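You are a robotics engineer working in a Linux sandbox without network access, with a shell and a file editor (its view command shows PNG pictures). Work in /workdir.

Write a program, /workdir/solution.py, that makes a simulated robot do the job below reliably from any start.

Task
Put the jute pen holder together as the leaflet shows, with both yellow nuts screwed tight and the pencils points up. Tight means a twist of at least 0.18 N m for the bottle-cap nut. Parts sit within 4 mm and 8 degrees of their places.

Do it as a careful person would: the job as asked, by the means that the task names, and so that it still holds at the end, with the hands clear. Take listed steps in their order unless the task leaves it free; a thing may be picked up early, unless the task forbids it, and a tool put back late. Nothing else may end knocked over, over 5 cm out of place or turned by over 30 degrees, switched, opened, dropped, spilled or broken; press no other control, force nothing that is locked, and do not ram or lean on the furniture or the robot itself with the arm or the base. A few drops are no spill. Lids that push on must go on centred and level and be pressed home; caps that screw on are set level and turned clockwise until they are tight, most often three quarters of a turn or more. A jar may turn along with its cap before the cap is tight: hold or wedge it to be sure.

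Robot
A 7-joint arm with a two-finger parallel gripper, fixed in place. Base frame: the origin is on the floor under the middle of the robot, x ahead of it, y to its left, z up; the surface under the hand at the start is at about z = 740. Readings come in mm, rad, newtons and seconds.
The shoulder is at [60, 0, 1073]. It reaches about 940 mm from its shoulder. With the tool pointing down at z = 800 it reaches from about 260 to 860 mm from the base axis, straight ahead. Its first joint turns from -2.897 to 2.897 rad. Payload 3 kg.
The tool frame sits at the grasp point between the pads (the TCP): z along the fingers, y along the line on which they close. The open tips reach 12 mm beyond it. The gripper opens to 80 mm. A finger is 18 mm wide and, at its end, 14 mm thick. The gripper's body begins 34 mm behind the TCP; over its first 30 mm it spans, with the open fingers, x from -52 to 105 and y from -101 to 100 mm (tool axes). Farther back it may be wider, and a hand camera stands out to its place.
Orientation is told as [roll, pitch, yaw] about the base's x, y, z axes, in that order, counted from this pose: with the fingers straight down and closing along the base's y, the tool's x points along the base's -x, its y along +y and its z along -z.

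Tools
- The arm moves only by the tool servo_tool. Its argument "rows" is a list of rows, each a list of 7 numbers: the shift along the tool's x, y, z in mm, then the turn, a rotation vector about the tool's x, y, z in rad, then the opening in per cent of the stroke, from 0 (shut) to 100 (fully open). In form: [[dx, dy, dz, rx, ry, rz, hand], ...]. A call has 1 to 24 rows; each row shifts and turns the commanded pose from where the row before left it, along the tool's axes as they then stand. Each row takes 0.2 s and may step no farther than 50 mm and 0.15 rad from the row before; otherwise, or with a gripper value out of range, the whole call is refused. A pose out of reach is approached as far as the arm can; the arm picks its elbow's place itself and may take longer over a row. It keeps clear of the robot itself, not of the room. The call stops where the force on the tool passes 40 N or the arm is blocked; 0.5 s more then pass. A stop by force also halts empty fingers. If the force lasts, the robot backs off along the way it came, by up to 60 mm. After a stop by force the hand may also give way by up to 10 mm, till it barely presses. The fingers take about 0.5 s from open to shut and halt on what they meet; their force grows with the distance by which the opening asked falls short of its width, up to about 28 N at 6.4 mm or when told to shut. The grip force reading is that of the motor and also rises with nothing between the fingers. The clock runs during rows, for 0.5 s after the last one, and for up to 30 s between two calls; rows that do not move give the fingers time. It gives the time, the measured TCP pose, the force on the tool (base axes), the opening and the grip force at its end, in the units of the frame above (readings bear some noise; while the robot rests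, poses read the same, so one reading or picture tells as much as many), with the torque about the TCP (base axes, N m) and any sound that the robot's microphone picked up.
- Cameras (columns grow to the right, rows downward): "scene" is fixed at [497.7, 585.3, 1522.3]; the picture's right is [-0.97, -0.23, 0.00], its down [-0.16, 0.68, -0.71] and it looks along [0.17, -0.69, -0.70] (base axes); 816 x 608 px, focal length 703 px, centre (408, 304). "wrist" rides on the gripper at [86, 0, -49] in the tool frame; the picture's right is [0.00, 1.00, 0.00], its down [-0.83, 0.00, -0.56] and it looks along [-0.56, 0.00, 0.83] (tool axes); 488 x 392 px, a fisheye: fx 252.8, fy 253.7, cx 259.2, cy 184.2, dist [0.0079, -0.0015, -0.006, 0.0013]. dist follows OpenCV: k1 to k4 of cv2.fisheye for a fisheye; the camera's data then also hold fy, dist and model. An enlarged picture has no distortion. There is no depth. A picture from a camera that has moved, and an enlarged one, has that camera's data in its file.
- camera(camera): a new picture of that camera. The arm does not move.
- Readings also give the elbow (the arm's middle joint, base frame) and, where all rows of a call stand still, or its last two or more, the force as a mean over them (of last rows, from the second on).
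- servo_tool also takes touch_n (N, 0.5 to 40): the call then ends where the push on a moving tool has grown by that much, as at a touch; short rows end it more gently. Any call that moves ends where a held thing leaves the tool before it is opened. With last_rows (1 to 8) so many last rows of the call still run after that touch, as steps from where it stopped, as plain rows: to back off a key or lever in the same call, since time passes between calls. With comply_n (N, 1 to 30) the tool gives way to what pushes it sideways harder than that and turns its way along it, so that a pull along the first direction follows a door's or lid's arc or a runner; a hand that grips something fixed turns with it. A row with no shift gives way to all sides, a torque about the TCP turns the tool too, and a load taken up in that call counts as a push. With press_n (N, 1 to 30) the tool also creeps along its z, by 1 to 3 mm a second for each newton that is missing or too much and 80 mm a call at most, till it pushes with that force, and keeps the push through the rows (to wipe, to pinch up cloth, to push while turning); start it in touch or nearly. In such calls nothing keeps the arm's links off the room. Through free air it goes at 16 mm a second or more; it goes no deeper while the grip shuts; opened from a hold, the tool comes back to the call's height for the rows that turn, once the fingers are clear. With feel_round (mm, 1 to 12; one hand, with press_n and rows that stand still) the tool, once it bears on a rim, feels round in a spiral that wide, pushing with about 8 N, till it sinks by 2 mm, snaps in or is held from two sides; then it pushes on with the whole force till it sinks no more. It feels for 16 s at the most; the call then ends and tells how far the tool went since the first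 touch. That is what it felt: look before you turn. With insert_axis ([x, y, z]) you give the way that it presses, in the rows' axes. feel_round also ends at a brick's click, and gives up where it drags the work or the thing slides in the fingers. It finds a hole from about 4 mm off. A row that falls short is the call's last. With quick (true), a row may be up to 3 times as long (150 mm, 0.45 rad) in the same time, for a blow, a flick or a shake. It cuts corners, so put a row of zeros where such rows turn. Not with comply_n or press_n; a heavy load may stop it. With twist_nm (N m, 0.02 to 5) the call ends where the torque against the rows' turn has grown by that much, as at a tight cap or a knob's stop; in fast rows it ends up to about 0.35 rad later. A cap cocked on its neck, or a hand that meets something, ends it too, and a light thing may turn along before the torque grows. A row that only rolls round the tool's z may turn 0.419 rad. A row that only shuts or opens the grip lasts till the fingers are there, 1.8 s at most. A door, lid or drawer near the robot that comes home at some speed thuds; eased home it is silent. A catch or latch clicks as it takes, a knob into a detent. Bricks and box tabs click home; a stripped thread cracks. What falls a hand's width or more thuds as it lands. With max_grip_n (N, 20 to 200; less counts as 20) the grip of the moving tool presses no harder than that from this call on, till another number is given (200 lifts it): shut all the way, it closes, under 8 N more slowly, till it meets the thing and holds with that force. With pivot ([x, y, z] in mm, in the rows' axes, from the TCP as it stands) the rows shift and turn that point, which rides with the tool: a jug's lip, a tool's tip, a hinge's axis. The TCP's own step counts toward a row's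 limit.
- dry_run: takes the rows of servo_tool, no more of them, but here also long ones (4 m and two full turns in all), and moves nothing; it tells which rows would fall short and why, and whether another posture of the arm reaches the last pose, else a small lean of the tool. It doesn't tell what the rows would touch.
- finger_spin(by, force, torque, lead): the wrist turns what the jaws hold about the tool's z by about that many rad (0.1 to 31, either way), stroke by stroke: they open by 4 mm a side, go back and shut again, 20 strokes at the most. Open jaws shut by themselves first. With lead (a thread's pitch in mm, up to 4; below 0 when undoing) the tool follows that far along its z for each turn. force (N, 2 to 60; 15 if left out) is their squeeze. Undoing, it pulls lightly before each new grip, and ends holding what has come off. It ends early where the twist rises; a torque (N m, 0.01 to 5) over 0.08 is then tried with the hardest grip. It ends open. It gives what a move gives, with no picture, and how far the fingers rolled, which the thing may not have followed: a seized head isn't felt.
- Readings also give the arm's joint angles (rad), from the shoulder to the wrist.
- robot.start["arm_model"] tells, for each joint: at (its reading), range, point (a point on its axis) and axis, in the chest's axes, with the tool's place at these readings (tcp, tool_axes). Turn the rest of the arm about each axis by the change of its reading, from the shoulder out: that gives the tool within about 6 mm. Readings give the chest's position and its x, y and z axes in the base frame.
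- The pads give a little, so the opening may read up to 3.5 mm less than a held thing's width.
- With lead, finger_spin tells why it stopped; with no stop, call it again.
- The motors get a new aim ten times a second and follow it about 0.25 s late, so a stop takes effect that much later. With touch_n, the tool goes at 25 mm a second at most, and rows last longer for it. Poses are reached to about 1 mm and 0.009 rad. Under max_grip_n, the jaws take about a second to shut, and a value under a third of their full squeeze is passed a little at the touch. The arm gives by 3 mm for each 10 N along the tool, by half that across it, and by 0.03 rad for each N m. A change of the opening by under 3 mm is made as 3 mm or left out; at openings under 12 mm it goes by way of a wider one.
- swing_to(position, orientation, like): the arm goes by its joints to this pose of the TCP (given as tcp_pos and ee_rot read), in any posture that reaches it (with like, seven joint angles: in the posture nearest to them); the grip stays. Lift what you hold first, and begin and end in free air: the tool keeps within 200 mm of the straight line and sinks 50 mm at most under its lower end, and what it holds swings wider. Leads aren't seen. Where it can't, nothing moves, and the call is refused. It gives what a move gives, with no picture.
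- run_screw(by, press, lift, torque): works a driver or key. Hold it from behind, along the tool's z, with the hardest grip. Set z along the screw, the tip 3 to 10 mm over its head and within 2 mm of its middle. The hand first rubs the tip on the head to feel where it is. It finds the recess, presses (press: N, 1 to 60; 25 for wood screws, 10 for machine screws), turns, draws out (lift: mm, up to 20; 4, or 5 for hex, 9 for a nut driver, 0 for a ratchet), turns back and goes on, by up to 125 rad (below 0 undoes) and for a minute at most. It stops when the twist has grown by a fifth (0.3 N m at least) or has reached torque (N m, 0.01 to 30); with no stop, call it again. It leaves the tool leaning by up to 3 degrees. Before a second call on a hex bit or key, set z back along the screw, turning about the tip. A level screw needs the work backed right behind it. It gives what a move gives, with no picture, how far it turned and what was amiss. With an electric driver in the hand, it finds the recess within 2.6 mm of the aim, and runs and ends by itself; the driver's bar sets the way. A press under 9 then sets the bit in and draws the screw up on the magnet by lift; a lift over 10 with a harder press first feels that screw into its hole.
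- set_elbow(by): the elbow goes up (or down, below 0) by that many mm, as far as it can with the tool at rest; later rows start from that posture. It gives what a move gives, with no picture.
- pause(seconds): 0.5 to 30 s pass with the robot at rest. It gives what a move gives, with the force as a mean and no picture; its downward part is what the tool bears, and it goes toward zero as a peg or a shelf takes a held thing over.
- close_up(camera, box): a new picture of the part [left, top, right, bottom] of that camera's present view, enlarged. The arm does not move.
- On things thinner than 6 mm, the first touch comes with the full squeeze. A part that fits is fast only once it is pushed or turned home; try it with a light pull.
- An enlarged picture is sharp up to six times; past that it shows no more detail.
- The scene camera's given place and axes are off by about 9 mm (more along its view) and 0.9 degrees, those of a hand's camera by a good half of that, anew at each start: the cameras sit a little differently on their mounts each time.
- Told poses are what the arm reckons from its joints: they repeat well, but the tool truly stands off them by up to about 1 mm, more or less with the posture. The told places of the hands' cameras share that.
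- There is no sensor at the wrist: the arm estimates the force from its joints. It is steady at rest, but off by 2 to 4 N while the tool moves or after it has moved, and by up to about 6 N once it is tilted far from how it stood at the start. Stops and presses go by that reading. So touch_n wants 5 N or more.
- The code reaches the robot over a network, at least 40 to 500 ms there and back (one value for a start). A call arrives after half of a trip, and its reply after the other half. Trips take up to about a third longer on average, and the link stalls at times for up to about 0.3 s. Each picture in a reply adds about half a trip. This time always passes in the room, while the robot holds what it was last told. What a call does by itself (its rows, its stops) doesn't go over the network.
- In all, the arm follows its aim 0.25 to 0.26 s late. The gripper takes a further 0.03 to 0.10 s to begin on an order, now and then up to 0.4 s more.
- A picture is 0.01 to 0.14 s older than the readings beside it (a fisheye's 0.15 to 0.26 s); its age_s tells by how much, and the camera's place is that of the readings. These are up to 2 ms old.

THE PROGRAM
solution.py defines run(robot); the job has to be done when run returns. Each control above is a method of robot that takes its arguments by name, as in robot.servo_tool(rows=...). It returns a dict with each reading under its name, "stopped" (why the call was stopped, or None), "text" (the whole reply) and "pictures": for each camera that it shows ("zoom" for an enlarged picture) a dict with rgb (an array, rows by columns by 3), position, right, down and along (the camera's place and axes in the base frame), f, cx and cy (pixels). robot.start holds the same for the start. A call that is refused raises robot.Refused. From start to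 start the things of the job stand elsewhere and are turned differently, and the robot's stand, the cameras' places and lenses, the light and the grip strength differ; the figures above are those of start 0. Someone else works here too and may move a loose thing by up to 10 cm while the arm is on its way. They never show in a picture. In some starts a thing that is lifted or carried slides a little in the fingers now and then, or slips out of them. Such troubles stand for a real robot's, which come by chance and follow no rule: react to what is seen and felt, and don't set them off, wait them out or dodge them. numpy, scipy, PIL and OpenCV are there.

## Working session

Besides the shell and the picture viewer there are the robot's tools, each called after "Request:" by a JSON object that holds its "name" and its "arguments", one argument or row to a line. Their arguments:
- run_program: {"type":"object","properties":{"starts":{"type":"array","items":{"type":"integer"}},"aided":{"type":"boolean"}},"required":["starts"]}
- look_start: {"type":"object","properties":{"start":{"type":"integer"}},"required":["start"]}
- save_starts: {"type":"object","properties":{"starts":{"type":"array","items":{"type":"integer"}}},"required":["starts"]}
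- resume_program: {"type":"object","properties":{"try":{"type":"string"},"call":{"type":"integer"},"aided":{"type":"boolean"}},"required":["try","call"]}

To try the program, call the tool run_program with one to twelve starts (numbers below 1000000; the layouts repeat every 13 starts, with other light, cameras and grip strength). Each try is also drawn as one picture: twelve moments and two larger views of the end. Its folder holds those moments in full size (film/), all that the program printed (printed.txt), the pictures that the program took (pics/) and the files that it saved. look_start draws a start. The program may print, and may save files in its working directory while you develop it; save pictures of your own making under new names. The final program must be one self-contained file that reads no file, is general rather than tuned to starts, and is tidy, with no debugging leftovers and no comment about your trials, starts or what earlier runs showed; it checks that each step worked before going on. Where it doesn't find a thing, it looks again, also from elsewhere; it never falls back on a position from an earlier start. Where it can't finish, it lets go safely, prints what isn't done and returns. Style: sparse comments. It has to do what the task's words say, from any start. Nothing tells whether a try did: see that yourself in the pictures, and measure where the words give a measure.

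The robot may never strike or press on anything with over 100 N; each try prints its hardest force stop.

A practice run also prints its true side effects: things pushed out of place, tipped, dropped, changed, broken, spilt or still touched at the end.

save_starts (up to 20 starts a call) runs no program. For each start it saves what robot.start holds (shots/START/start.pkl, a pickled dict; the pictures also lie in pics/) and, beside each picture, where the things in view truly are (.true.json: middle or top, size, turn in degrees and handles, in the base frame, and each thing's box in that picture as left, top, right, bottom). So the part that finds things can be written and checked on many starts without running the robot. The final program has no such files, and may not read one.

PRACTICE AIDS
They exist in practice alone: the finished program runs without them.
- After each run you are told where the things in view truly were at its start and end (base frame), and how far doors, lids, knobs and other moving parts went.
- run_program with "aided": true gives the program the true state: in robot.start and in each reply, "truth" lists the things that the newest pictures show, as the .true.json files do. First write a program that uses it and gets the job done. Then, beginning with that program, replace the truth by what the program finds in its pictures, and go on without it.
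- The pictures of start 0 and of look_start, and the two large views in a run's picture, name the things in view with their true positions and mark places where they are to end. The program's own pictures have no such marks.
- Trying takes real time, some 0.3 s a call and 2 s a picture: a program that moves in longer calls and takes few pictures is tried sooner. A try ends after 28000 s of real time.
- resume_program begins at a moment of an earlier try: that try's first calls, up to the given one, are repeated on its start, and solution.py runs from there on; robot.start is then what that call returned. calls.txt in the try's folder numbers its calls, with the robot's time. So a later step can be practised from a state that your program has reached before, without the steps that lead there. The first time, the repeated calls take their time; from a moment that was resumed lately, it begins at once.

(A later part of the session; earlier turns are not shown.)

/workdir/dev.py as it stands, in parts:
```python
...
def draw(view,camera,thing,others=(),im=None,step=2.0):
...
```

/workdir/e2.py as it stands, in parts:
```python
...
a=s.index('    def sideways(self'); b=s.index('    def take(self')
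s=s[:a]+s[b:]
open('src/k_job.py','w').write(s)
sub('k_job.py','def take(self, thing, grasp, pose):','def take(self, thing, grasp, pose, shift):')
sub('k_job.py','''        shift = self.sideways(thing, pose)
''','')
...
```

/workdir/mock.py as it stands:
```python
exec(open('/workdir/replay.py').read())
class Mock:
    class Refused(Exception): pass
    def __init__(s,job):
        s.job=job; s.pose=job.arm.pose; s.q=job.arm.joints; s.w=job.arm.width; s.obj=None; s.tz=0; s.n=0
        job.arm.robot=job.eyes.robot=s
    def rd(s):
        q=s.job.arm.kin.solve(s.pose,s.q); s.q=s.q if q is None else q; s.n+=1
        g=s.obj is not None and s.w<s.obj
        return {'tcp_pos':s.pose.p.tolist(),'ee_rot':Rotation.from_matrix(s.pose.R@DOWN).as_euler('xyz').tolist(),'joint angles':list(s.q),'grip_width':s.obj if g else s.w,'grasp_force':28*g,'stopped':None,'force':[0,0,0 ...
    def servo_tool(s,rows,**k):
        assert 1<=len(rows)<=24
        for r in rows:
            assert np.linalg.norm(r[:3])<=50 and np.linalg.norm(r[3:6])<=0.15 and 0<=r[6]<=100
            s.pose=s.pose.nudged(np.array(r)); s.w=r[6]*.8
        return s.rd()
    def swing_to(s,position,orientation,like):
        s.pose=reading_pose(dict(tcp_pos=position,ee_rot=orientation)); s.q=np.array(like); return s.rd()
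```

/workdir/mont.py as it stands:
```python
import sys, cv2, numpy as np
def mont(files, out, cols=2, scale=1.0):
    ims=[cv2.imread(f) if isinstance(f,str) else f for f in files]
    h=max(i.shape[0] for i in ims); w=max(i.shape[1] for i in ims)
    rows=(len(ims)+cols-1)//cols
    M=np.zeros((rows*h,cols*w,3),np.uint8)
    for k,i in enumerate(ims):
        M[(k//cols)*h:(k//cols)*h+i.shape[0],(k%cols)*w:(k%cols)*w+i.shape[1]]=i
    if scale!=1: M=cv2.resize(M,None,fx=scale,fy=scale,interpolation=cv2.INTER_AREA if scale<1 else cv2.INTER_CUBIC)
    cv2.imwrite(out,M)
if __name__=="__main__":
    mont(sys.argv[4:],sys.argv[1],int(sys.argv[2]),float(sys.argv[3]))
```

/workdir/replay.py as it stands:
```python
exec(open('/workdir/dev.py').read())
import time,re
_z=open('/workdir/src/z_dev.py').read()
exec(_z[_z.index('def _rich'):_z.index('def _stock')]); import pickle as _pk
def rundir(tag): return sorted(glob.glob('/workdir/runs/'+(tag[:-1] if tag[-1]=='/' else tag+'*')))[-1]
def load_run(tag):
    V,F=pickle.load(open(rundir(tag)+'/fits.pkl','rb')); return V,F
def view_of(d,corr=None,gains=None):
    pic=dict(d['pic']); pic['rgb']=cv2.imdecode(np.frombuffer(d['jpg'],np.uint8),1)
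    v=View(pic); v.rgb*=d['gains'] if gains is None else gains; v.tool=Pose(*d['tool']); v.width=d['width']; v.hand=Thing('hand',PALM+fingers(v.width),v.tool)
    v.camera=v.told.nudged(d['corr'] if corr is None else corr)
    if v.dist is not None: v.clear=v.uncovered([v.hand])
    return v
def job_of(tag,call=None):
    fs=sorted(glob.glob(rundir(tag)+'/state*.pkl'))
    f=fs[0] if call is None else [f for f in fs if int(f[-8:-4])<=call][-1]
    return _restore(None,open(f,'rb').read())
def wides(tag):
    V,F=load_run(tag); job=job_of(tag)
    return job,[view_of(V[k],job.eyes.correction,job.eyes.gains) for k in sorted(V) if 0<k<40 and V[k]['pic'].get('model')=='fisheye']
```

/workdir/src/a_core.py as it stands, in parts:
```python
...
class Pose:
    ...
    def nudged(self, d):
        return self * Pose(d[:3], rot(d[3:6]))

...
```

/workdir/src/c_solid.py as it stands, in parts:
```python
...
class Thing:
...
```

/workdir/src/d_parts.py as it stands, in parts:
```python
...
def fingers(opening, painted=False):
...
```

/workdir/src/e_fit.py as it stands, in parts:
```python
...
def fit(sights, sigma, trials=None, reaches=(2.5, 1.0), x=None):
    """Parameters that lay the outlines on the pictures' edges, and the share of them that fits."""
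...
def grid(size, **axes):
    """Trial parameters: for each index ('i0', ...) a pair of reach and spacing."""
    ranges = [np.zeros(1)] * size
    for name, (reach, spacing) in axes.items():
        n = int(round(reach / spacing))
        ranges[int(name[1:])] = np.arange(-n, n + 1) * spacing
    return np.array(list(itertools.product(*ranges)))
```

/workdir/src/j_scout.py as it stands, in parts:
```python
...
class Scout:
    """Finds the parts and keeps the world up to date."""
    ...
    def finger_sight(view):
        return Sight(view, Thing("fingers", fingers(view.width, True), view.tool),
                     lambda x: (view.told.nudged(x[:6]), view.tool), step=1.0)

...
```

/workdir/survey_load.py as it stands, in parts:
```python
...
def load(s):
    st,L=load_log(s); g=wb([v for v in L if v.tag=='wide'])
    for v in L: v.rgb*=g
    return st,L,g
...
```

Request:
{"name": "run_program", "arguments": {
  "starts": [101,102,103,104,105,106,107,108,109,110,111,112],
  "aided": true
}}

```text
start 101: the program ran to its end; ended at 1292 s after 832 calls; force stops 0; side effects: none; picture: runs/043_start101/film.png
truly, at the start (base frame, mm): marble pen holder base middle [713.0, 172.0, 773.0], turned -94.0 degrees; tall twine-wound can middle [779.0, 463.0, 798.0], turned -134.0 degrees; short twine-wound can middle [672.0, 370.0, 775.0], turned -139.0 degrees; white cotton reel middle [712.0, 465.0, 757.0], turned 104.0 degrees; white cotton reel middle [490.0, 102.0, 757.0], turned 65.0 degrees; plywood yoke middle [843.0, 174.0, 758.0], turned -90.0 degrees; red bangle middle [531.0, 211.0, 746.0], turned 150.0 degrees; green bangle middle [643.0, -58.0, 746.0], turned 71.0 degrees; green bangle middle [579.0, 96.0, 746.0],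 turned -2.0 degrees; red bangle middle [500.0, -89.0, 746.0], turned 122.0 degrees; orange divider middle [805.0, 379.0, 772.0], turned -90.0 degrees; blue divider middle [849.0, 379.0, 772.0], turned -90.0 degrees; red colouring pencil middle [820.0, -46.0, 758.0], turned -180.0 degrees; yellow colouring pencil middle [854.0, -45.0, 758.0], turned 0.0 degrees; blue colouring pencil middle [782.0, -46.0, 758.0], turned 0.0 degrees; bottle-cap nut middle [522.0, 457.0, 747.0], turned -154.0 degrees
truly, at the end (base frame, mm): marble pen holder base middle [712.0, 173.0, 773.0], turned -95.0 degrees; tall twine-wound can middle [731.0, 204.0, 816.0], turned -107.0 degrees; short twine-wound can middle [726.0, 139.0, 793.0], turned -154.0 degrees; white cotton reel middle [737.0, 277.0, 775.0], turned 99.0 degrees; white cotton reel middle [720.0, 68.0, 775.0], turned 0.0 degrees; plywood yoke middle [729.0, 171.0, 794.0], turned -95.0 degrees; red bangle middle [731.0, 203.0, 803.0], turned 26.0 degrees; green bangle middle [726.0, 140.0, 803.0], turned 7.0 degrees; green bangle middle [731.0, 204.0, 815.0], turned 4.0 degrees; red bangle middle [727.0, 139.0, 815.0], turned 78.0 degrees; orange divider middle [725.0, 139.0, 816.0], turned -95.0 degrees; blue divider middle [725.0, 139.0, 816.0], turned -5.0 degrees; red colouring pencil middle [675.0, 218.0, 828.0], turned 17.0 degrees; yellow colouring pencil middle [671.0, 177.0, 828.0], turned 49.0 degrees; blue colouring pencil middle [668.0, 135.0, 828.0], turned 59.0 degrees; bottle-cap nut middle [736.0, 276.0, 804.0], turned 165.0 degrees
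Trying to fit the reel: the reel slipped out.
Trying to fit the nut: the nut slipped out.
Trying to fit the nut: the nut slipped out.
Trying to fit the red bangle: the red bangle slipped out.
Trying to fit the green bangle: the green bangle slipped out.
calls 832 clock 1291.9 left 0 setbacks 5

start 102: the program ran to its end; ended at 1409 s after 821 calls; force stops 0; side effects: none; picture: runs/043_start102/film.png
truly, at the start (base frame, mm): marble pen holder base middle [566.0, 252.0, 773.0], turned -97.0 degrees; tall twine-wound can middle [400.0, 438.0, 798.0], turned -172.0 degrees; short twine-wound can middle [432.0, 538.0, 775.0], turned 77.0 degrees; white cotton reel middle [580.0, 511.0, 757.0], turned -33.0 degrees; white cotton reel middle [484.0, 396.0, 757.0], turned 178.0 degrees; plywood yoke middle [680.0, 243.0, 758.0], turned -95.0 degrees; red bangle middle [348.0, 220.0, 746.0], turned 129.0 degrees; green bangle middle [375.0, 71.0, 746.0], turned 172.0 degrees; green bangle middle [769.0, 17.0, 746.0], turned -63.0 degrees; red bangle middle [483.0, 56.0, 746.0], turned 164.0 degrees; orange divider middle [661.0, 451.0, 772.0], turned -95.0 degrees; blue divider middle [705.0, 447.0, 772.0], turned -95.0 degrees; red colouring pencil middle [637.0, 27.0, 758.0], turned 175.0 degrees; yellow colouring pencil middle [671.0, 24.0, 758.0], turned -5.0 degrees; blue colouring pencil middle [600.0, 30.0, 758.0], turned -5.0 degrees; bottle-cap nut middle [565.0, 426.0, 747.0], turned -174.0 degrees
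truly, at the end (base frame, mm): marble pen holder base middle [565.0, 253.0, 773.0], turned -97.0 degrees; tall twine-wound can middle [585.0, 283.0, 816.0], turned 163.0 degrees; short twine-wound can middle [578.0, 218.0, 793.0], turned 59.0 degrees; white cotton reel middle [595.0, 355.0, 775.0], turned 29.0 degrees; white cotton reel middle [569.0, 147.0, 775.0], turned 90.0 degrees; plywood yoke middle [581.0, 251.0, 794.0], turned 83.0 degrees; red bangle middle [585.0, 283.0, 803.0], turned 112.0 degrees; green bangle middle [579.0, 219.0, 803.0], turned 75.0 degrees; green bangle middle [584.0, 284.0, 815.0], turned -42.0 degrees; red bangle middle [578.0, 218.0, 815.0], turned 97.0 degrees; orange divider middle [578.0, 216.0, 816.0], turned -97.0 degrees; blue divider middle [578.0, 216.0, 816.0], turned -7.0 degrees; red colouring pencil middle [529.0, 300.0, 828.0], turned -10.0 degrees; yellow colouring pencil middle [525.0, 258.0, 828.0], turned 62.0 degrees; blue colouring pencil middle [520.0, 216.0, 828.0], turned 63.0 degrees; bottle-cap nut middle [594.0, 355.0, 804.0], turned 67.0 degrees
Trying to fit the yoke: the yoke slipped out.
Trying to fit the nut: the nut slipped out.
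Trying to fit the nut: the nut slipped out.
Trying to fit the green bangle: the green bangle slipped out.
Trying to fit the orange divider: the orange divider slipped out.
Trying to fit the orange divider: the orange divider is not to be found.
calls 821 clock 1408.5 left 0 setbacks 6

start 103: the program ran to its end; ended at 1533 s after 854 calls; force stops 0; side effects: none; picture: runs/043_start103/film.png
truly, at the start (base frame, mm): marble pen holder base middle [534.0, 326.0, 773.0], turned -84.0 degrees; tall twine-wound can middle [434.0, 558.0, 798.0], turned -88.0 degrees; short twine-wound can middle [532.0, 551.0, 775.0], turned -34.0 degrees; white cotton reel middle [301.0, 450.0, 757.0], turned -87.0 degrees; white cotton reel middle [316.0, 539.0, 757.0], turned 3.0 degrees; plywood yoke middle [678.0, 336.0, 758.0], turned -87.0 degrees; red bangle middle [464.0, 84.0, 746.0], turned -85.0 degrees; green bangle middle [360.0, 181.0, 746.0], turned 138.0 degrees; green bangle middle [323.0, 71.0, 746.0], turned 148.0 degrees; red bangle middle [554.0, 128.0, 746.0], turned -120.0 degrees; orange divider middle [629.0, 539.0, 772.0], turned -87.0 degrees; blue divider middle [673.0, 541.0, 772.0], turned -87.0 degrees; red colouring pencil middle [667.0, 116.0, 758.0], turned -177.0 degrees; yellow colouring pencil middle [701.0, 118.0, 758.0], turned 3.0 degrees; blue colouring pencil middle [629.0, 114.0, 758.0], turned 3.0 degrees; bottle-cap nut middle [665.0, 643.0, 747.0], turned -3.0 degrees
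truly, at the end (base frame, mm): marble pen holder base middle [534.0, 326.0, 773.0], turned -84.0 degrees; tall twine-wound can middle [546.0, 360.0, 816.0], turned -111.0 degrees; short twine-wound can middle [554.0, 294.0, 793.0], turned -38.0 degrees; white cotton reel middle [561.0, 224.0, 775.0], turned 179.0 degrees; white cotton reel middle [538.0, 432.0, 775.0], turned 0.0 degrees; plywood yoke middle [550.0, 327.0, 794.0], turned -84.0 degrees; red bangle middle [554.0, 294.0, 815.0], turned 169.0 degrees; green bangle middle [554.0, 293.0, 803.0], turned 43.0 degrees; green bangle middle [546.0, 359.0, 815.0], turned 116.0 degrees; red bangle middle [546.0, 361.0, 803.0], turned -114.0 degrees; orange divider middle [553.0, 295.0, 816.0], turned -84.0 degrees; blue divider middle [553.0, 295.0, 816.0], turned 6.0 degrees; red colouring pencil middle [488.0, 367.0, 829.0], turned -116.0 degrees; yellow colouring pencil middle [493.0, 321.0, 828.0], turned -41.0 degrees; blue colouring pencil middle [498.0, 280.0, 828.0], turned -106.0 degrees; bottle-cap nut middle [539.0, 432.0, 804.0], turned 111.0 degrees
Trying to fit the green bangle: the green bangle slipped out.
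Trying to fit the red bangle: the red bangle slipped out.
Trying to fit the red pencil: the red pencil slipped out.
Trying to fit the red pencil: the red pencil does not sit in the hand as it should.
Trying to fit the yellow pencil: the yellow pencil slipped out.
Trying to fit the yellow pencil: the yellow pencil sticks on its way down.
Trying to fit the blue pencil: the blue pencil slipped out.
calls 854 clock 1533.2 left 0 setbacks 7

start 104: the program ran to its end; ended at 1377 s after 795 calls; force stops 0; side effects: none; picture: runs/043_start104/film.png
truly, at the start (base frame, mm): marble pen holder base middle [678.0, -79.0, 773.0], turned -136.0 degrees; tall twine-wound can middle [806.0, 162.0, 798.0], turned -94.0 degrees; short twine-wound can middle [900.0, 121.0, 775.0], turned -110.0 degrees; white cotton reel middle [697.0, 173.0, 757.0], turned -174.0 degrees; white cotton reel middle [531.0, -177.0, 757.0], turned 7.0 degrees; plywood yoke middle [764.0, -166.0, 758.0], turned -134.0 degrees; red bangle middle [350.0, -275.0, 746.0], turned -34.0 degrees; green bangle middle [675.0, -253.0, 746.0], turned 59.0 degrees; green bangle middle [418.0, -29.0, 746.0], turned 107.0 degrees; red bangle middle [680.0, -404.0, 746.0], turned -27.0 degrees; orange divider middle [879.0, 8.0, 772.0], turned -134.0 degrees; blue divider middle [911.0, -23.0, 772.0], turned -134.0 degrees; red colouring pencil middle [594.0, -307.0, 758.0], turned 136.0 degrees; yellow colouring pencil middle [617.0, -333.0, 758.0], turned -44.0 degrees; blue colouring pencil middle [567.0, -281.0, 758.0], turned -44.0 degrees; bottle-cap nut middle [494.0, 71.0, 747.0], turned -160.0 degrees
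truly, at the end (base frame, mm): marble pen holder base middle [678.0, -78.0, 773.0], turned -136.0 degrees; tall twine-wound can middle [713.0, -68.0, 816.0], turned -109.0 degrees; short twine-wound can middle [665.0, -112.0, 793.0], turned -79.0 degrees; white cotton reel middle [764.0, -17.0, 775.0], turned 169.0 degrees; white cotton reel middle [614.0, -162.0, 775.0], turned -69.0 degrees; plywood yoke middle [689.0, -89.0, 794.0], turned -136.0 degrees; red bangle middle [664.0, -111.0, 815.0], turned -36.0 degrees; green bangle middle [713.0, -69.0, 815.0], turned -118.0 degrees; green bangle middle [664.0, -112.0, 803.0], turned 10.0 degrees; red bangle middle [713.0, -67.0, 803.0], turned -2.0 degrees; orange divider middle [666.0, -111.0, 816.0], turned -136.0 degrees; blue divider middle [666.0, -111.0, 816.0], turned 134.0 degrees; red colouring pencil middle [676.0, -18.0, 829.0], turned -36.0 degrees; yellow colouring pencil middle [650.0, -49.0, 828.0], turned 29.0 degrees; blue colouring pencil middle [619.0, -78.0, 828.0], turned 17.0 degrees; bottle-cap nut middle [614.0, -163.0, 804.0], turned 157.0 degrees
Trying to fit the green bangle: the green bangle slipped out.
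Trying to fit the red bangle: the red bangle slipped out.
Trying to fit the blue divider: the blue divider slipped out.
Trying to fit the blue pencil: the blue pencil slipped out.
calls 795 clock 1376.7 left 0 setbacks 4

start 105: the program ran to its end; ended at 1728 s after 926 calls; force stops 0; side effects: none; picture: runs/043_start105/film.png
truly, at the start (base frame, mm): marble pen holder base middle [281.0, -543.0, 773.0], turned 176.0 degrees; tall twine-wound can middle [551.0, -402.0, 798.0], turned 43.0 degrees; short twine-wound can middle [478.0, -555.0, 775.0], turned -91.0 degrees; white cotton reel middle [353.0, -367.0, 757.0], turned 56.0 degrees; plywood yoke middle [278.0, -686.0, 758.0], turned 178.0 degrees; red bangle middle [113.0, -444.0, 746.0], turned -2.0 degrees; green bangle middle [68.0, -548.0, 746.0], turned 11.0 degrees; green bangle middle [-15.0, -701.0, 746.0], turned -96.0 degrees; red bangle middle [129.0, -315.0, 746.0], turned 60.0 degrees; orange divider middle [485.0, -658.0, 772.0], turned 178.0 degrees; blue divider middle [483.0, -702.0, 772.0], turned 178.0 degrees; red colouring pencil middle [60.0, -653.0, 758.0], turned 88.0 degrees; yellow colouring pencil middle [59.0, -688.0, 758.0], turned -92.0 degrees; blue colouring pencil middle [62.0, -616.0, 758.0], turned -92.0 degrees; bottle-cap nut middle [264.0, -408.0, 747.0], turned 65.0 degrees; bottle-cap nut middle [360.0, -421.0, 747.0], turned 93.0 degrees
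truly, at the end (base frame, mm): marble pen holder base middle [282.0, -542.0, 773.0], turned 176.0 degrees; tall twine-wound can middle [315.0, -562.0, 816.0], turned 20.0 degrees; short twine-wound can middle [248.0, -556.0, 793.0], turned -112.0 degrees; white cotton reel middle [176.0, -552.0, 775.0], turned -110.0 degrees; white cotton reel middle [386.0, -565.0, 775.0], turned 141.0 degrees; plywood yoke middle [281.0, -560.0, 794.0], turned -4.0 degrees; red bangle middle [248.0, -555.0, 815.0], turned -65.0 degrees; green bangle middle [249.0, -556.0, 803.0], turned -43.0 degrees; green bangle middle [314.0, -563.0, 815.0], turned 169.0 degrees; red bangle middle [315.0, -562.0, 803.0], turned 79.0 degrees; orange divider middle [248.0, -556.0, 816.0], turned 176.0 degrees; blue divider middle [248.0, -556.0, 816.0], turned -94.0 degrees; red colouring pencil middle [327.0, -504.0, 828.0], turned -149.0 degrees; yellow colouring pencil middle [285.0, -505.0, 829.0], turned -31.0 degrees; blue colouring pencil middle [241.0, -496.0, 829.0], turned -36.0 degrees; bottle-cap nut middle [386.0, -566.0, 804.0], turned 10.0 degrees
Trying to fit the reel: the reel slipped out.
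Trying to fit the reel: the reel slipped out.
Trying to fit the reel: the reel slipped out.
Trying to fit the yoke: the yoke slipped out.
Trying to fit the yoke: the yoke slipped out.
Trying to fit the yoke: the yoke slipped out.
Trying to fit the yoke: the yoke slipped out.
Trying to fit the yoke: the yoke has slid in the fingers.
Trying to fit the nut: the nut slipped out.
Trying to fit the green bangle: the green bangle slipped out.
calls 926 clock 1728.2 left 0 setbacks 10

start 106: the program ran to its end; ended at 1673 s after 1057 calls; force stops 0; side effects: none; picture: runs/043_start106/film.png
truly, at the start (base frame, mm): marble pen holder base middle [613.0, 289.0, 773.0], turned -101.0 degrees; tall twine-wound can middle [614.0, 502.0, 798.0], turned -72.0 degrees; short twine-wound can middle [371.0, 407.0, 775.0], turned 125.0 degrees; white cotton reel middle [592.0, 582.0, 757.0], turned -76.0 degrees; white cotton reel middle [758.0, 528.0, 757.0], turned 46.0 degrees; plywood yoke middle [729.0, 244.0, 758.0], turned -95.0 degrees; red bangle middle [524.0, -23.0, 746.0], turned -152.0 degrees; green bangle middle [406.0, -7.0, 746.0], turned -159.0 degrees; green bangle middle [404.0, 96.0, 746.0], turned 97.0 degrees; red bangle middle [535.0, 75.0, 746.0], turned 17.0 degrees; orange divider middle [711.0, 451.0, 772.0], turned -95.0 degrees; blue divider middle [755.0, 447.0, 772.0], turned -95.0 degrees; red colouring pencil middle [685.0, 27.0, 758.0], turned 175.0 degrees; yellow colouring pencil middle [720.0, 24.0, 758.0], turned -5.0 degrees; blue colouring pencil middle [648.0, 31.0, 758.0], turned -5.0 degrees; bottle-cap nut middle [479.0, 209.0, 747.0], turned -11.0 degrees
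truly, at the end (base frame, mm): marble pen holder base middle [612.0, 289.0, 773.0], turned -101.0 degrees; tall twine-wound can middle [635.0, 318.0, 816.0], turned -84.0 degrees; short twine-wound can middle [622.0, 254.0, 793.0], turned 105.0 degrees; white cotton reel middle [607.0, 183.0, 775.0], turned 9.0 degrees; plywood yoke middle [628.0, 286.0, 794.0], turned -102.0 degrees; red bangle middle [620.0, 255.0, 815.0], turned 167.0 degrees; green bangle middle [623.0, 253.0, 803.0], turned 140.0 degrees; green bangle middle [635.0, 319.0, 815.0], turned 106.0 degrees; orange divider middle [424.0, 245.0, 768.0], turned 87.0 degrees; blue divider middle [755.0, 447.0, 772.0], turned -95.0 degrees; red colouring pencil middle [685.0, 27.0, 758.0], turned 175.0 degrees; yellow colouring pencil middle [720.0, 24.0, 758.0], turned -5.0 degrees; blue colouring pencil middle [648.0, 31.0, 758.0], turned -5.0 degrees; bottle-cap nut middle [607.0, 183.0, 804.0], turned -28.0 degrees
Trying to fit the yoke: the yoke slipped out.
Trying to fit the nut: the nut slipped out.
Trying to fit the nut: the nut slipped out.
Trying to fit the red bangle: the red bangle slipped out.
Trying to fit the orange divider: the orange divider slipped out.
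Trying to fit the orange divider: the orange divider is not to be found.
calls 1057 clock 1672.6 left 9 setbacks 6

start 107: the program ran to its end; ended at 1289 s after 807 calls; force stops 0; side effects: none; picture: runs/043_start107/film.png
truly, at the start (base frame, mm): marble pen holder base middle [508.0, 405.0, 773.0], turned -88.0 degrees; tall twine-wound can middle [293.0, 559.0, 798.0], turned -110.0 degrees; short twine-wound can middle [367.0, 645.0, 775.0], turned -180.0 degrees; white cotton reel middle [336.0, 451.0, 757.0], turned 21.0 degrees; white cotton reel middle [377.0, 229.0, 757.0], turned -142.0 degrees; plywood yoke middle [662.0, 361.0, 758.0], turned -90.0 degrees; red bangle middle [325.0, 367.0, 746.0], turned 68.0 degrees; green bangle middle [311.0, 167.0, 746.0], turned 179.0 degrees; green bangle middle [449.0, 170.0, 746.0], turned 99.0 degrees; red bangle middle [781.0, 153.0, 746.0], turned 171.0 degrees; orange divider middle [626.0, 567.0, 772.0], turned -90.0 degrees; blue divider middle [670.0, 566.0, 772.0], turned -90.0 degrees; red colouring pencil middle [636.0, 142.0, 758.0], turned 180.0 degrees; yellow colouring pencil middle [670.0, 142.0, 758.0], turned 0.0 degrees; blue colouring pencil middle [598.0, 142.0, 758.0], turned 0.0 degrees; bottle-cap nut middle [472.0, 706.0, 747.0], turned -72.0 degrees
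truly, at the end (base frame, mm): marble pen holder base middle [507.0, 406.0, 773.0], turned -89.0 degrees; tall twine-wound can middle [522.0, 439.0, 816.0], turned -139.0 degrees; short twine-wound can middle [523.0, 373.0, 793.0], turned 158.0 degrees; white cotton reel middle [520.0, 512.0, 775.0], turned 12.0 degrees; white cotton reel middle [526.0, 302.0, 775.0], turned 129.0 degrees; plywood yoke middle [524.0, 406.0, 794.0], turned -89.0 degrees; red bangle middle [522.0, 438.0, 803.0], turned 59.0 degrees; green bangle middle [524.0, 373.0, 803.0], turned 100.0 degrees; green bangle middle [522.0, 439.0, 815.0], turned 121.0 degrees; red bangle middle [523.0, 374.0, 815.0], turned -138.0 degrees; orange divider middle [523.0, 373.0, 816.0], turned -89.0 degrees; blue divider middle [523.0, 373.0, 816.0], turned 1.0 degrees; red colouring pencil middle [465.0, 446.0, 828.0], turned 174.0 degrees; yellow colouring pencil middle [466.0, 405.0, 828.0], turned -153.0 degrees; blue colouring pencil middle [466.0, 363.0, 828.0], turned 76.0 degrees; bottle-cap nut middle [520.0, 511.0, 804.0], turned 100.0 degrees
Trying to fit the red pencil: the red pencil slipped out.
Trying to fit the yellow pencil: the yellow pencil slipped out.
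calls 807 clock 1288.8 left 0 setbacks 2

start 108: the program ran to its end; ended at 494 s after 257 calls; force stops 0; side effects: none; picture: runs/043_start108/film.png
truly, at the start (base frame, mm): marble pen holder base middle [488.0, 563.0, 773.0], turned -55.0 degrees; tall twine-wound can middle [261.0, 650.0, 798.0], turned -169.0 degrees; short twine-wound can middle [348.0, 542.0, 775.0], turned -25.0 degrees; white cotton reel middle [283.0, 441.0, 757.0], turned 63.0 degrees; white cotton reel middle [341.0, 744.0, 757.0], turned -2.0 degrees; plywood yoke middle [588.0, 630.0, 758.0], turned -52.0 degrees; red bangle middle [372.0, 332.0, 746.0], turned -95.0 degrees; green bangle middle [455.0, 266.0, 746.0], turned -116.0 degrees; green bangle middle [589.0, 413.0, 746.0], turned 35.0 degrees; red bangle middle [628.0, 328.0, 746.0], turned -116.0 degrees; orange divider middle [432.0, 769.0, 772.0], turned -52.0 degrees; blue divider middle [467.0, 796.0, 772.0], turned -52.0 degrees; red colouring pencil middle [704.0, 442.0, 758.0], turned -142.0 degrees; yellow colouring pencil middle [731.0, 463.0, 758.0], turned 38.0 degrees; blue colouring pencil middle [674.0, 419.0, 758.0], turned 38.0 degrees; bottle-cap nut middle [185.0, 744.0, 747.0], turned -125.0 degrees
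truly, at the end (base frame, mm): marble pen holder base middle [485.0, 562.0, 773.0], turned -56.0 degrees; tall twine-wound can middle [480.0, 600.0, 816.0], turned 175.0 degrees; short twine-wound can middle [517.0, 544.0, 793.0], turned -28.0 degrees; white cotton reel middle [556.0, 484.0, 775.0], turned -13.0 degrees; white cotton reel middle [440.0, 658.0, 775.0], turned -80.0 degrees; plywood yoke middle [549.0, 646.0, 753.0], turned -66.0 degrees; red bangle middle [372.0, 332.0, 746.0], turned -95.0 degrees; green bangle middle [455.0, 266.0, 746.0], turned -116.0 degrees; green bangle middle [589.0, 413.0, 746.0], turned 35.0 degrees; red bangle middle [628.0, 328.0, 746.0], turned -116.0 degrees; orange divider middle [432.0, 769.0, 772.0], turned -52.0 degrees; blue divider middle [467.0, 796.0, 772.0], turned -52.0 degrees; red colouring pencil middle [704.0, 442.0, 758.0], turned -142.0 degrees; yellow colouring pencil middle [731.0, 463.0, 758.0], turned 38.0 degrees; blue colouring pencil middle [674.0, 419.0, 758.0], turned 38.0 degrees; bottle-cap nut middle [185.0, 744.0, 747.0], turned -125.0 degrees
Trying to fit the yoke: the yoke slipped out.
Trying to fit the yoke: the grip missed.
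Trying to fit the yoke: a place is out of reach.
Trying to fit the yoke: the grip missed.
Trying to fit the yoke: a place is out of reach.
Trying to fit the yoke: a place is out of reach.
Trying to fit the yoke: a place is out of reach.
Trying to fit the yoke: a place is out of reach.
Trying to fit the yoke: the grip missed.
Trying to fit the yoke: the grip missed.
Trying to fit the yoke: the grip missed.
Trying to fit the yoke: a place is out of reach.
ine 2524, in g
    r = f(self, *a, **k)
  File "solution.py", line 2062, in close_on
    raise Setback("the grip missed")
          ~~~~~~~^^^^^^^^^^^^^^^^^^^
  File "solution.py", line 2615, in _sb
    if _S[n] > _LIM[0] or _S["clock"] > _LIM[1]: raise KeyboardInterrupt("dev abort")
                                                 ^^^^^^^^^^^^^^^^^^^^^^^^^^^^^^^^^^^^
KeyboardInterrupt: dev abort

calls 257 clock 493.9 left 18 setbacks 13

start 109: the program ran to its end; ended at 1338 s after 837 calls; force stops 0; side effects: none; picture: runs/043_start109/film.png
truly, at the start (base frame, mm): marble pen holder base middle [603.0, -232.0, 773.0], turned -136.0 degrees; tall twine-wound can middle [848.0, -15.0, 798.0], turned -98.0 degrees; short twine-wound can middle [656.0, 87.0, 775.0], turned -57.0 degrees; white cotton reel middle [949.0, -65.0, 757.0], turned -70.0 degrees; white cotton reel middle [612.0, -93.0, 757.0], turned 159.0 degrees; plywood yoke middle [737.0, -311.0, 758.0], turned -135.0 degrees; red bangle middle [277.0, -283.0, 746.0], turned -78.0 degrees; green bangle middle [418.0, -378.0, 746.0], turned -87.0 degrees; green bangle middle [411.0, -197.0, 746.0], turned 157.0 degrees; red bangle middle [636.0, -410.0, 746.0], turned 23.0 degrees; orange divider middle [857.0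, -141.0, 772.0], turned -135.0 degrees; blue divider middle [888.0, -172.0, 772.0], turned -135.0 degrees; red colouring pencil middle [565.0, -449.0, 758.0], turned 135.0 degrees; yellow colouring pencil middle [589.0, -473.0, 758.0], turned -45.0 degrees; blue colouring pencil middle [538.0, -422.0, 758.0], turned -45.0 degrees; bottle-cap nut middle [704.0, 13.0, 747.0], turned -31.0 degrees
truly, at the end (base frame, mm): marble pen holder base middle [603.0, -231.0, 773.0], turned -135.0 degrees; tall twine-wound can middle [639.0, -219.0, 816.0], turned -123.0 degrees; short twine-wound can middle [592.0, -265.0, 793.0], turned -114.0 degrees; white cotton reel middle [539.0, -316.0, 775.0], turned 8.0 degrees; white cotton reel middle [689.0, -168.0, 775.0], turned 170.0 degrees; plywood yoke middle [615.0, -242.0, 794.0], turned -135.0 degrees; red bangle middle [592.0, -266.0, 815.0], turned -125.0 degrees; green bangle middle [592.0, -267.0, 803.0], turned -125.0 degrees; green bangle middle [637.0, -220.0, 815.0], turned 162.0 degrees; red bangle middle [639.0, -221.0, 803.0], turned -151.0 degrees; orange divider middle [593.0, -266.0, 816.0], turned -136.0 degrees; blue divider middle [593.0, -265.0, 816.0], turned -47.0 degrees; red colouring pencil middle [604.0, -172.0, 828.0], turned -17.0 degrees; yellow colouring pencil middle [574.0, -201.0, 828.0], turned 12.0 degrees; blue colouring pencil middle [545.0, -231.0, 829.0], turned 12.0 degrees; bottle-cap nut middle [689.0, -169.0, 804.0], turned 82.0 degrees
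Trying to fit the short can: the short can slipped out.
Trying to fit the reel: the reel slipped out.
Trying to fit the nut: the nut slipped out.
Trying to fit the red bangle: the red bangle slipped out.
Trying to fit the orange divider: the orange divider slipped out.
calls 837 clock 1337.7 left 0 setbacks 5

start 110: the program ran to its end; ended at 530 s after 314 calls; force stops 0; side effects: none; picture: runs/043_start110/film.png
truly, at the start (base frame, mm): marble pen holder base middle [517.0, 451.0, 773.0], turned -83.0 degrees; tall twine-wound can middle [303.0, 542.0, 798.0], turned 152.0 degrees; short twine-wound can middle [318.0, 667.0, 775.0], turned -55.0 degrees; white cotton reel middle [548.0, 632.0, 757.0], turned -8.0 degrees; white cotton reel middle [515.0, 710.0, 757.0], turned -127.0 degrees; plywood yoke middle [637.0, 457.0, 758.0], turned -88.0 degrees; red bangle middle [295.0, 455.0, 746.0], turned -94.0 degrees; green bangle middle [318.0, 342.0, 746.0], turned 82.0 degrees; green bangle middle [491.0, 187.0, 746.0], turned 69.0 degrees; red bangle middle [830.0, 216.0, 746.0], turned -9.0 degrees; orange divider middle [591.0, 660.0, 772.0], turned -88.0 degrees; blue divider middle [635.0, 662.0, 772.0], turned -88.0 degrees; red colouring pencil middle [622.0, 237.0, 758.0], turned -178.0 degrees; yellow colouring pencil middle [656.0, 238.0, 758.0], turned 2.0 degrees; blue colouring pencil middle [584.0, 235.0, 758.0], turned 2.0 degrees; bottle-cap nut middle [383.0, 531.0, 747.0], turned 92.0 degrees
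truly, at the end (base frame, mm): marble pen holder base middle [517.0, 451.0, 773.0], turned -83.0 degrees; tall twine-wound can middle [303.0, 542.0, 798.0], turned 152.0 degrees; short twine-wound can middle [318.0, 667.0, 775.0], turned -55.0 degrees; white cotton reel middle [548.0, 632.0, 757.0], turned -8.0 degrees; white cotton reel middle [515.0, 710.0, 757.0], turned -127.0 degrees; plywood yoke middle [637.0, 457.0, 758.0], turned -88.0 degrees; red bangle middle [295.0, 455.0, 746.0], turned -94.0 degrees; green bangle middle [318.0, 342.0, 746.0], turned 82.0 degrees; green bangle middle [491.0, 187.0, 746.0], turned 69.0 degrees; red bangle middle [830.0, 216.0, 746.0], turned -9.0 degrees; orange divider middle [591.0, 660.0, 772.0], turned -88.0 degrees; blue divider middle [635.0, 662.0, 772.0], turned -88.0 degrees; red colouring pencil middle [622.0, 237.0, 758.0], turned -178.0 degrees; yellow colouring pencil middle [656.0, 238.0, 758.0], turned 2.0 degrees; blue colouring pencil middle [584.0, 235.0, 758.0], turned 2.0 degrees; bottle-cap nut middle [383.0, 531.0, 747.0], turned 92.0 degrees
Trying to fit the short can: the base or the yoke is not to be seen.
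Trying to fit the short can: the base or the yoke is not to be seen.
Trying to fit the short can: the base or the yoke is not to be seen.
Trying to fit the short can: the base or the yoke is not to be seen.
Trying to fit the short can: the base or the yoke is not to be seen.
Trying to fit the short can: the base or the yoke is not to be seen.
Trying to fit the short can: the base or the yoke is not to be seen.
Trying to fit the short can: the base or the yoke is not to be seen.
Trying to fit the short can: the base or the yoke is not to be seen.
Trying to fit the short can: the base or the yoke is not to be seen.
Trying to fit the short can: the base or the yoke is not to be seen.
Trying to fit the short can: the base or the yoke is not to be seen.
solution.py", line 1750, in take_stock
    raise Setback("the base or the yoke is not to be seen")
          ~~~~~~~^^^^^^^^^^^^^^^^^^^^^^^^^^^^^^^^^^^^^^^^^^
  File "solution.py", line 2615, in _sb
    if _S[n] > _LIM[0] or _S["clock"] > _LIM[1]: raise KeyboardInterrupt("dev abort")
                                                 ^^^^^^^^^^^^^^^^^^^^^^^^^^^^^^^^^^^^
KeyboardInterrupt: dev abort

calls 314 clock 529.1 left 22 setbacks 13

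start 111: the program ran to its end; ended at 1548 s after 1011 calls; force stops 0; side effects: none; picture: runs/043_start111/film.png
truly, at the start (base frame, mm): marble pen holder base middle [531.0, 382.0, 773.0], turned -106.0 degrees; tall twine-wound can middle [620.0, 639.0, 798.0], turned -77.0 degrees; short twine-wound can middle [499.0, 581.0, 775.0], turned -118.0 degrees; white cotton reel middle [349.0, 494.0, 757.0], turned 67.0 degrees; white cotton reel middle [706.0, 609.0, 757.0], turned -147.0 degrees; plywood yoke middle [682.0, 325.0, 758.0], turned -94.0 degrees; red bangle middle [673.0, 217.0, 746.0], turned -72.0 degrees; green bangle middle [731.0, 22.0, 746.0], turned -91.0 degrees; green bangle middle [314.0, 57.0, 746.0], turned 83.0 degrees; red bangle middle [488.0, 158.0, 746.0], turned 93.0 degrees; orange divider middle [659.0, 532.0, 772.0], turned -94.0 degrees; blue divider middle [703.0, 529.0, 772.0], turned -94.0 degrees; red colouring pencil middle [644.0, 108.0, 758.0], turned 176.0 degrees; yellow colouring pencil middle [678.0, 105.0, 758.0], turned -4.0 degrees; blue colouring pencil middle [606.0, 110.0, 758.0], turned -4.0 degrees; bottle-cap nut middle [377.0, 386.0, 747.0], turned 40.0 degrees
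truly, at the end (base frame, mm): marble pen holder base middle [530.0, 382.0, 773.0], turned -106.0 degrees; tall twine-wound can middle [554.0, 410.0, 816.0], turned -44.0 degrees; short twine-wound can middle [537.0, 347.0, 793.0], turned -137.0 degrees; white cotton reel middle [575.0, 478.0, 775.0], turned 41.0 degrees; plywood yoke middle [546.0, 379.0, 794.0], turned -106.0 degrees; red bangle middle [556.0, 411.0, 803.0], turned 119.0 degrees; green bangle middle [555.0, 410.0, 815.0], turned -57.0 degrees; green bangle middle [537.0, 347.0, 803.0], turned 13.0 degrees; red bangle middle [536.0, 346.0, 815.0], turned 48.0 degrees; orange divider middle [538.0, 347.0, 816.0], turned 74.0 degrees; blue divider middle [537.0, 347.0, 816.0], turned -16.0 degrees; red colouring pencil middle [502.0, 435.0, 828.0], turned 10.0 degrees; yellow colouring pencil middle [490.0, 394.0, 828.0], turned 95.0 degrees; blue colouring pencil middle [478.0, 354.0, 829.0], turned 78.0 degrees; bottle-cap nut middle [575.0, 479.0, 804.0], turned 0.0 degrees; bottle-cap nut middle [516.0, 277.0, 804.0], turned 117.0 degrees
Trying to fit the red bangle: the red bangle slipped out.
Trying to fit the red bangle: the red bangle slipped out.
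Trying to fit the red bangle: the red bangle slipped out.
Trying to fit the orange divider: the orange divider slipped out.
Trying to fit the blue divider: the blue divider slipped out.
Trying to fit the blue divider: the blue divider slipped out.
Trying to fit the blue divider: the blue divider does not sit in the hand as it should.
Trying to fit the blue divider: the blue divider does not sit in the hand as it should.
Trying to fit the blue divider: the blue divider does not sit in the hand as it should.
calls 1011 clock 1547.7 left 0 setbacks 9

start 112: the program ran to its end; ended at 1597 s after 967 calls; force stops 0; side effects: none; picture: runs/043_start112/film.png
truly, at the start (base frame, mm): marble pen holder base middle [591.0, 185.0, 773.0], turned -89.0 degrees; tall twine-wound can middle [344.0, 453.0, 798.0], turned -23.0 degrees; short twine-wound can middle [596.0, 483.0, 775.0], turned -33.0 degrees; white cotton reel middle [702.0, 475.0, 757.0], turned -173.0 degrees; white cotton reel middle [415.0, 22.0, 757.0], turned -138.0 degrees; plywood yoke middle [708.0, 182.0, 758.0], turned -83.0 degrees; red bangle middle [527.0, -107.0, 746.0], turned -113.0 degrees; green bangle middle [513.0, -234.0, 746.0], turned -117.0 degrees; green bangle middle [419.0, 93.0, 746.0], turned -73.0 degrees; red bangle middle [624.0, -115.0, 746.0], turned 89.0 degrees; orange divider middle [647.0, 381.0, 772.0], turned -83.0 degrees; blue divider middle [690.0, 387.0, 772.0], turned -83.0 degrees; red colouring pencil middle [711.0, -39.0, 758.0], turned -173.0 degrees; yellow colouring pencil middle [745.0, -34.0, 758.0], turned 7.0 degrees; blue colouring pencil middle [673.0, -43.0, 758.0], turned 7.0 degrees; bottle-cap nut middle [404.0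, 349.0, 747.0], turned -31.0 degrees
truly, at the end (base frame, mm): marble pen holder base middle [591.0, 185.0, 773.0], turned -89.0 degrees; tall twine-wound can middle [606.0, 220.0, 816.0], turned 39.0 degrees; short twine-wound can middle [608.0, 153.0, 793.0], turned -33.0 degrees; white cotton reel middle [609.0, 80.0, 775.0], turned -1.0 degrees; white cotton reel middle [605.0, 290.0, 775.0], turned -86.0 degrees; plywood yoke middle [608.0, 187.0, 794.0], turned -89.0 degrees; red bangle middle [607.0, 219.0, 803.0], turned -80.0 degrees; green bangle middle [608.0, 153.0, 803.0], turned 174.0 degrees; green bangle middle [605.0, 219.0, 815.0], turned -62.0 degrees; red bangle middle [608.0, 153.0, 815.0], turned -18.0 degrees; orange divider middle [607.0, 153.0, 816.0], turned 92.0 degrees; blue divider middle [606.0, 153.0, 816.0], turned 0.0 degrees; red colouring pencil middle [549.0, 227.0, 828.0], turned 29.0 degrees; yellow colouring pencil middle [550.0, 184.0, 828.0], turned 61.0 degrees; blue colouring pencil middle [551.0, 143.0, 829.0], turned 52.0 degrees; bottle-cap nut middle [605.0, 291.0, 804.0], turned -165.0 degrees
Trying to fit the reel: the reel slipped out.
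Trying to fit the reel: the reel slipped out.
Trying to fit the nut: the nut slipped out.
Trying to fit the nut: the hand met something on its way down.
Trying to fit the green bangle: the green bangle slipped out.
Trying to fit the orange divider: the orange divider slipped out.
Trying to fit the orange divider: the way was blocked.
Trying to fit the orange divider: the orange divider has slid in the fingers.
calls 967 clock 1597.0 left 0 setbacks 8
```

```bash
cd /workdir; head -24 runs/043_start110/log.txt | cut -c1-220; ls runs/043_start110/pics | grep png | head -30 | tr '\n' ' '; cat wd.py | head -12; python wd.py 4 0.8 043_start110 1-24
```

```text
[   0    0.0] === STEP fit the short can [33. 16. 18.]
[  21   33.3]       grip (80,) -> 79.9 0.0 F [-0.7, 1.9, 1.7]
[  24   36.2]       grip (30,) -> 29.6 0.1 F [-1.1, 2.0, 1.0]
[  26   36.2] !!! SETBACK the base or the yoke is not to be seen
[  26   36.2] === STEP fit the short can [33. 16. 18.]
[  28   52.6]       SWING posture off [-0.14  0.    0.14  0.   -0.01 -0.    0.01]
[  45   77.6]       grip (80,) -> 79.9 0.0 F [-1.2, 0.0, 0.0]
[  48   80.2]       grip (30,) -> 30.3 0.0 F [-0.4, 0.4, 1.0]
[  50   80.2] !!! SETBACK the base or the yoke is not to be seen
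[  50   80.2] === STEP fit the short can [33. 16. 18.]
[  52   93.9]       SWING posture off [-0.14  0.    0.15 -0.   -0.02  0.    0.02]
[  69  118.8]       grip (80,) -> 79.9 0.0 F [0.0, 1.7, 0.5]
[  72  121.2]       grip (30,) -> 29.6 0.0 F [0.0, 1.7, 0.6]
[  74  121.2] !!! SETBACK the base or the yoke is not to be seen
[  74  121.2] === STEP fit the short can [33. 16. 18.]
[  87  153.2]       move ok err [ 1.94 -0.44 -1.45] mrad [ 4.  3. -1.] F [-0.8, 1.4, -0.2] 
[  93  160.8]       grip (80,) -> 79.9 0.1 F [0.0, 0.1, 1.8]
[  96  163.4]       grip (30,) -> 29.6 0.0 F [-0.1, 0.1, 1.8]
[  98  163.4] !!! SETBACK the base or the yoke is not to be seen
[  98  163.4] === STEP fit the short can [33. 16. 18.]
[ 117  201.2]       grip (80,) -> 79.9 0.1 F [-0.6, 0.9, 1.0]
[ 120  203.8]       grip (30,) -> 29.6 0.0 F [-1.0, 0.9, 0.2]
[ 122  203.8] !!! SETBACK the base or the yoke is not to be seen
[ 122  203.8] === STEP fit the short can [33. 16. 18.]
000_scene.png 000_wrist.png 005_wrist.png 007_wrist.png 010_wrist.png 015_wrist.png 020_wrist.png 025_wrist.png 027_zoom.png 028_zoom.png 031_zoom.png 032_zoom.png 037_wrist.png 040_wrist.png 042_wrist.png 047_wrist.png 050_wrist.png 055_wrist.png 057_zoom.png 058_zoom.png 060_zoom.png 061_zoom.png 067_wrist.png 070_wrist.png 072_wrist.png 077_wrist.png 080_wrist.png 084_wrist.png 087_zoom.png 088_zoom.png import sys,pickle,cv2,numpy as np
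from mont import mont
n=int(sys.argv[1]); k=float(sys.argv[2]); ims=[]
for a in sys.argv[3:]:
    if 'start' in a: V,_=pickle.load(open(f'runs/{a}/fits.pkl','rb')); continue
    z=a[0]=='z'; lo,hi=map(int,a.strip('z').split('-'))
    for c in sorted(V):
        if lo<=c<=hi and (V[c]['pic'].get('model')=='fisheye')!=z:
            im=cv2.imdecode(np.frombuffer(V[c]['jpg'],np.uint8),1)[...,::-1].copy(); cv2.putText(im,str(c),(4,16),0,.6,(255,0,255),2); ims.append(im)
mont(ims,'v/a.png',n,k)
```

View /workdir/v/a.png

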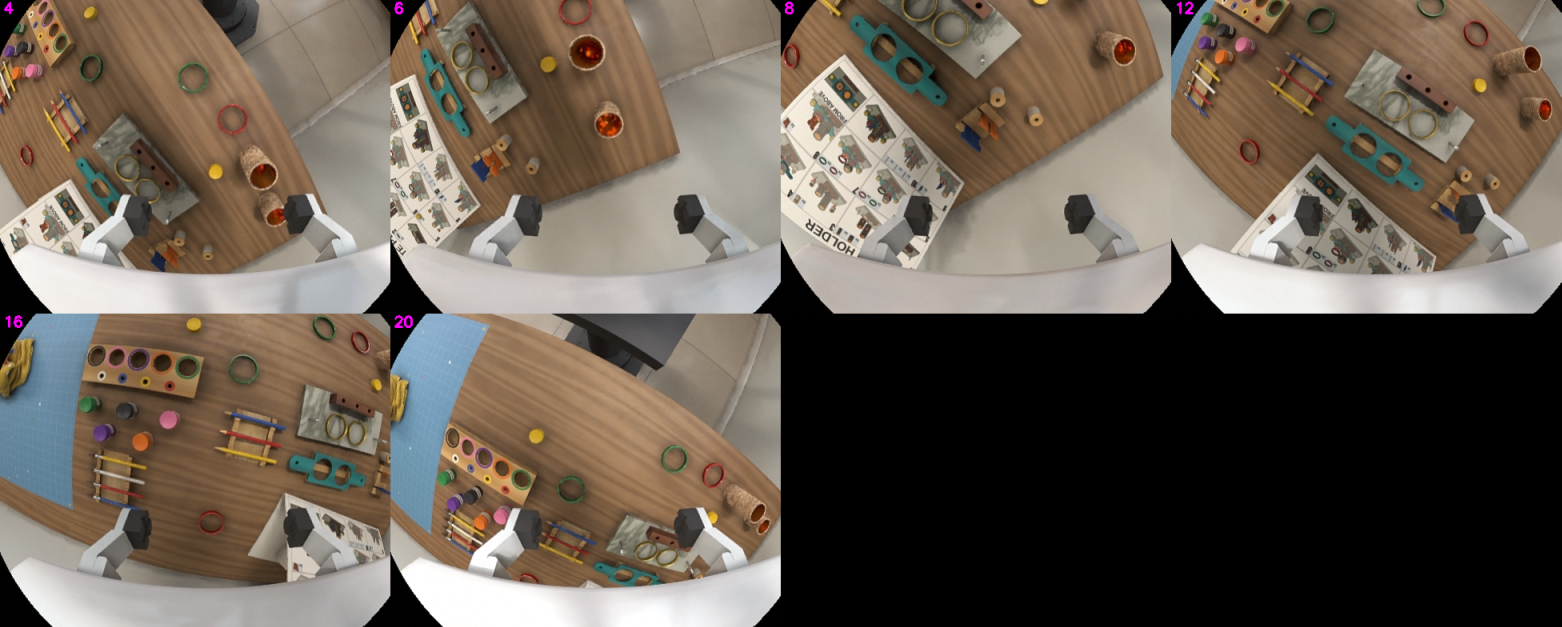

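```bash
cd /workdir && cat > t_110.py <<'E'
exec(open('/workdir/replay.py').read())
V,F=load_run('043_start110/')
for k in (4,22,30,46,54,78,102): 
    k=min(x for x in V if x>=k); print(k,V[k]['gains'],V[k]['corr'])
for tag in ('043_start109/','043_start111/','039_start97/'):
    j=job_of(tag); print(tag,j.eyes.gains,j.eyes.correction,j.world.table)
E
OMP_NUM_THREADS=1 python t_110.py; cat t_stock.py | head -20; python wd.py 4 0.6 043_start110 z1-27
```

```text
4 [1.    1.099 1.22 ] [0. 0. 0. 0. 0. 0.]
22 [1.    1.048 1.074] [0. 0. 0. 0. 0. 0.]
30 [1.    1.048 1.074] [-6.135 -0.173 -3.508 -0.    -0.     0.   ]
46 [1.    1.046 1.07 ] [-6.135 -0.173 -3.508 -0.    -0.     0.   ]
54 [1.    1.046 1.07 ] [ 2.322 -4.549 -1.032  0.     0.     0.   ]
78 [1.    1.049 1.076] [ 5.467 -7.886  6.047  0.     0.    -0.   ]
102 [1.    1.048 1.076] [ 4.785 -8.322  1.49   0.     0.    -0.   ]
043_start109/ [1.    1.112 1.236] [ 4.365 -0.268 -5.743 -0.004  0.008  0.001] 739.8735219246682
043_start111/ [1.    1.067 1.185] [ 1.73   0.541  4.215  0.001  0.001 -0.001] 739.9806557615262
039_start97/ [1.    1.09  1.156] [ 1.954 -0.411 12.983 -0.01  -0.011 -0.005] 740.0108172033105
exec(open('/workdir/mock.py').read())
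for tag in sys.argv[1:]:
    job,views=wides(tag+'/'); w=job.world
    old=[w.base]+w.loose; oldleaf=w.fixed[1]; racks=w.fixed[2:]
    t=time.process_time(); job.scout.take_stock(views,KIT); t=time.process_time()-t
    new=[w.base]+w.loose; out=[]
    for o in old:
        d=min([np.linalg.norm(middle(o)-middle(n)) for n in new if n.kind==o.kind]+[999])
        if d>(16 if 'pencil' in o.kind else 6): out.append(f'{o.kind} {d:.0f}')
    print(tag,len(old),len(new),out,'leaf',np.linalg.norm(oldleaf.pose.p-w.fixed[1].pose.p).round(),f'{t:.0f}s',flush=True)
    pickle.dump((w.fixed[1].pose.p,w.fixed[1].pose.R),open(f'runs/{tag}/leaf.pkl','wb'))
```

```bash
cd /workdir && cat > t_110.py <<'E'
exec(open('/workdir/replay.py').read())
import os
V,F=load_run('043_start110/')
ks=[k for k in sorted(V) if V[k]['pic'].get('model')!='fisheye'][:4]
views=[view_of(V[k]) for k in ks]
for r in (9,14,20):
    t=time.time(); x,s=fit([Scout.finger_sight(v) for v in views],[7,7,7,.003,.003,.003],grid(6,i0=(r,.75),i1=(r,.75),i2=(r,1.5)),(1.5,.8)); print(r,x,s,time.time()-t)
mont([cv2.resize(draw(v,v.told.nudged(y),Thing('f',fingers(v.width,True),v.tool)),(488,488)) for y in (0*x,x) for v in views],'v/a.png',4,.6)
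C=[]
for d in sorted(glob.glob('runs/0[1-4]*_start*')):
    fs=sorted(glob.glob(d+'/state00*.pkl'))
    if fs:
        try: C.append(pickle.load(open(fs[0],'rb'))['eyes']['correction'])
        except Exception as e: pass
C=np.unique(np.array(C).round(3),axis=0); print(len(C),C.mean(0),C.std(0),np.abs(C).max(0))
E
OMP_NUM_THREADS=1 python t_110.py
```

```text
9 [-6.889  2.618 -9.007 -0.     0.001 -0.002] 0.4276929199695587 0.11833620071411133
14 [-6.717  2.793 -9.287 -0.     0.    -0.   ] 0.39856868982315063 0.2875988483428955
20 [-5.766  0.389 -3.461 -0.    -0.    -0.   ] 0.15032100677490234 0.6499128341674805
98 [-0.444  0.235  0.56  -0.001  0.    -0.001] [3.322 2.816 6.37  0.007 0.006 0.005] [ 8.405  7.527 16.272  0.014  0.016  0.013]
```

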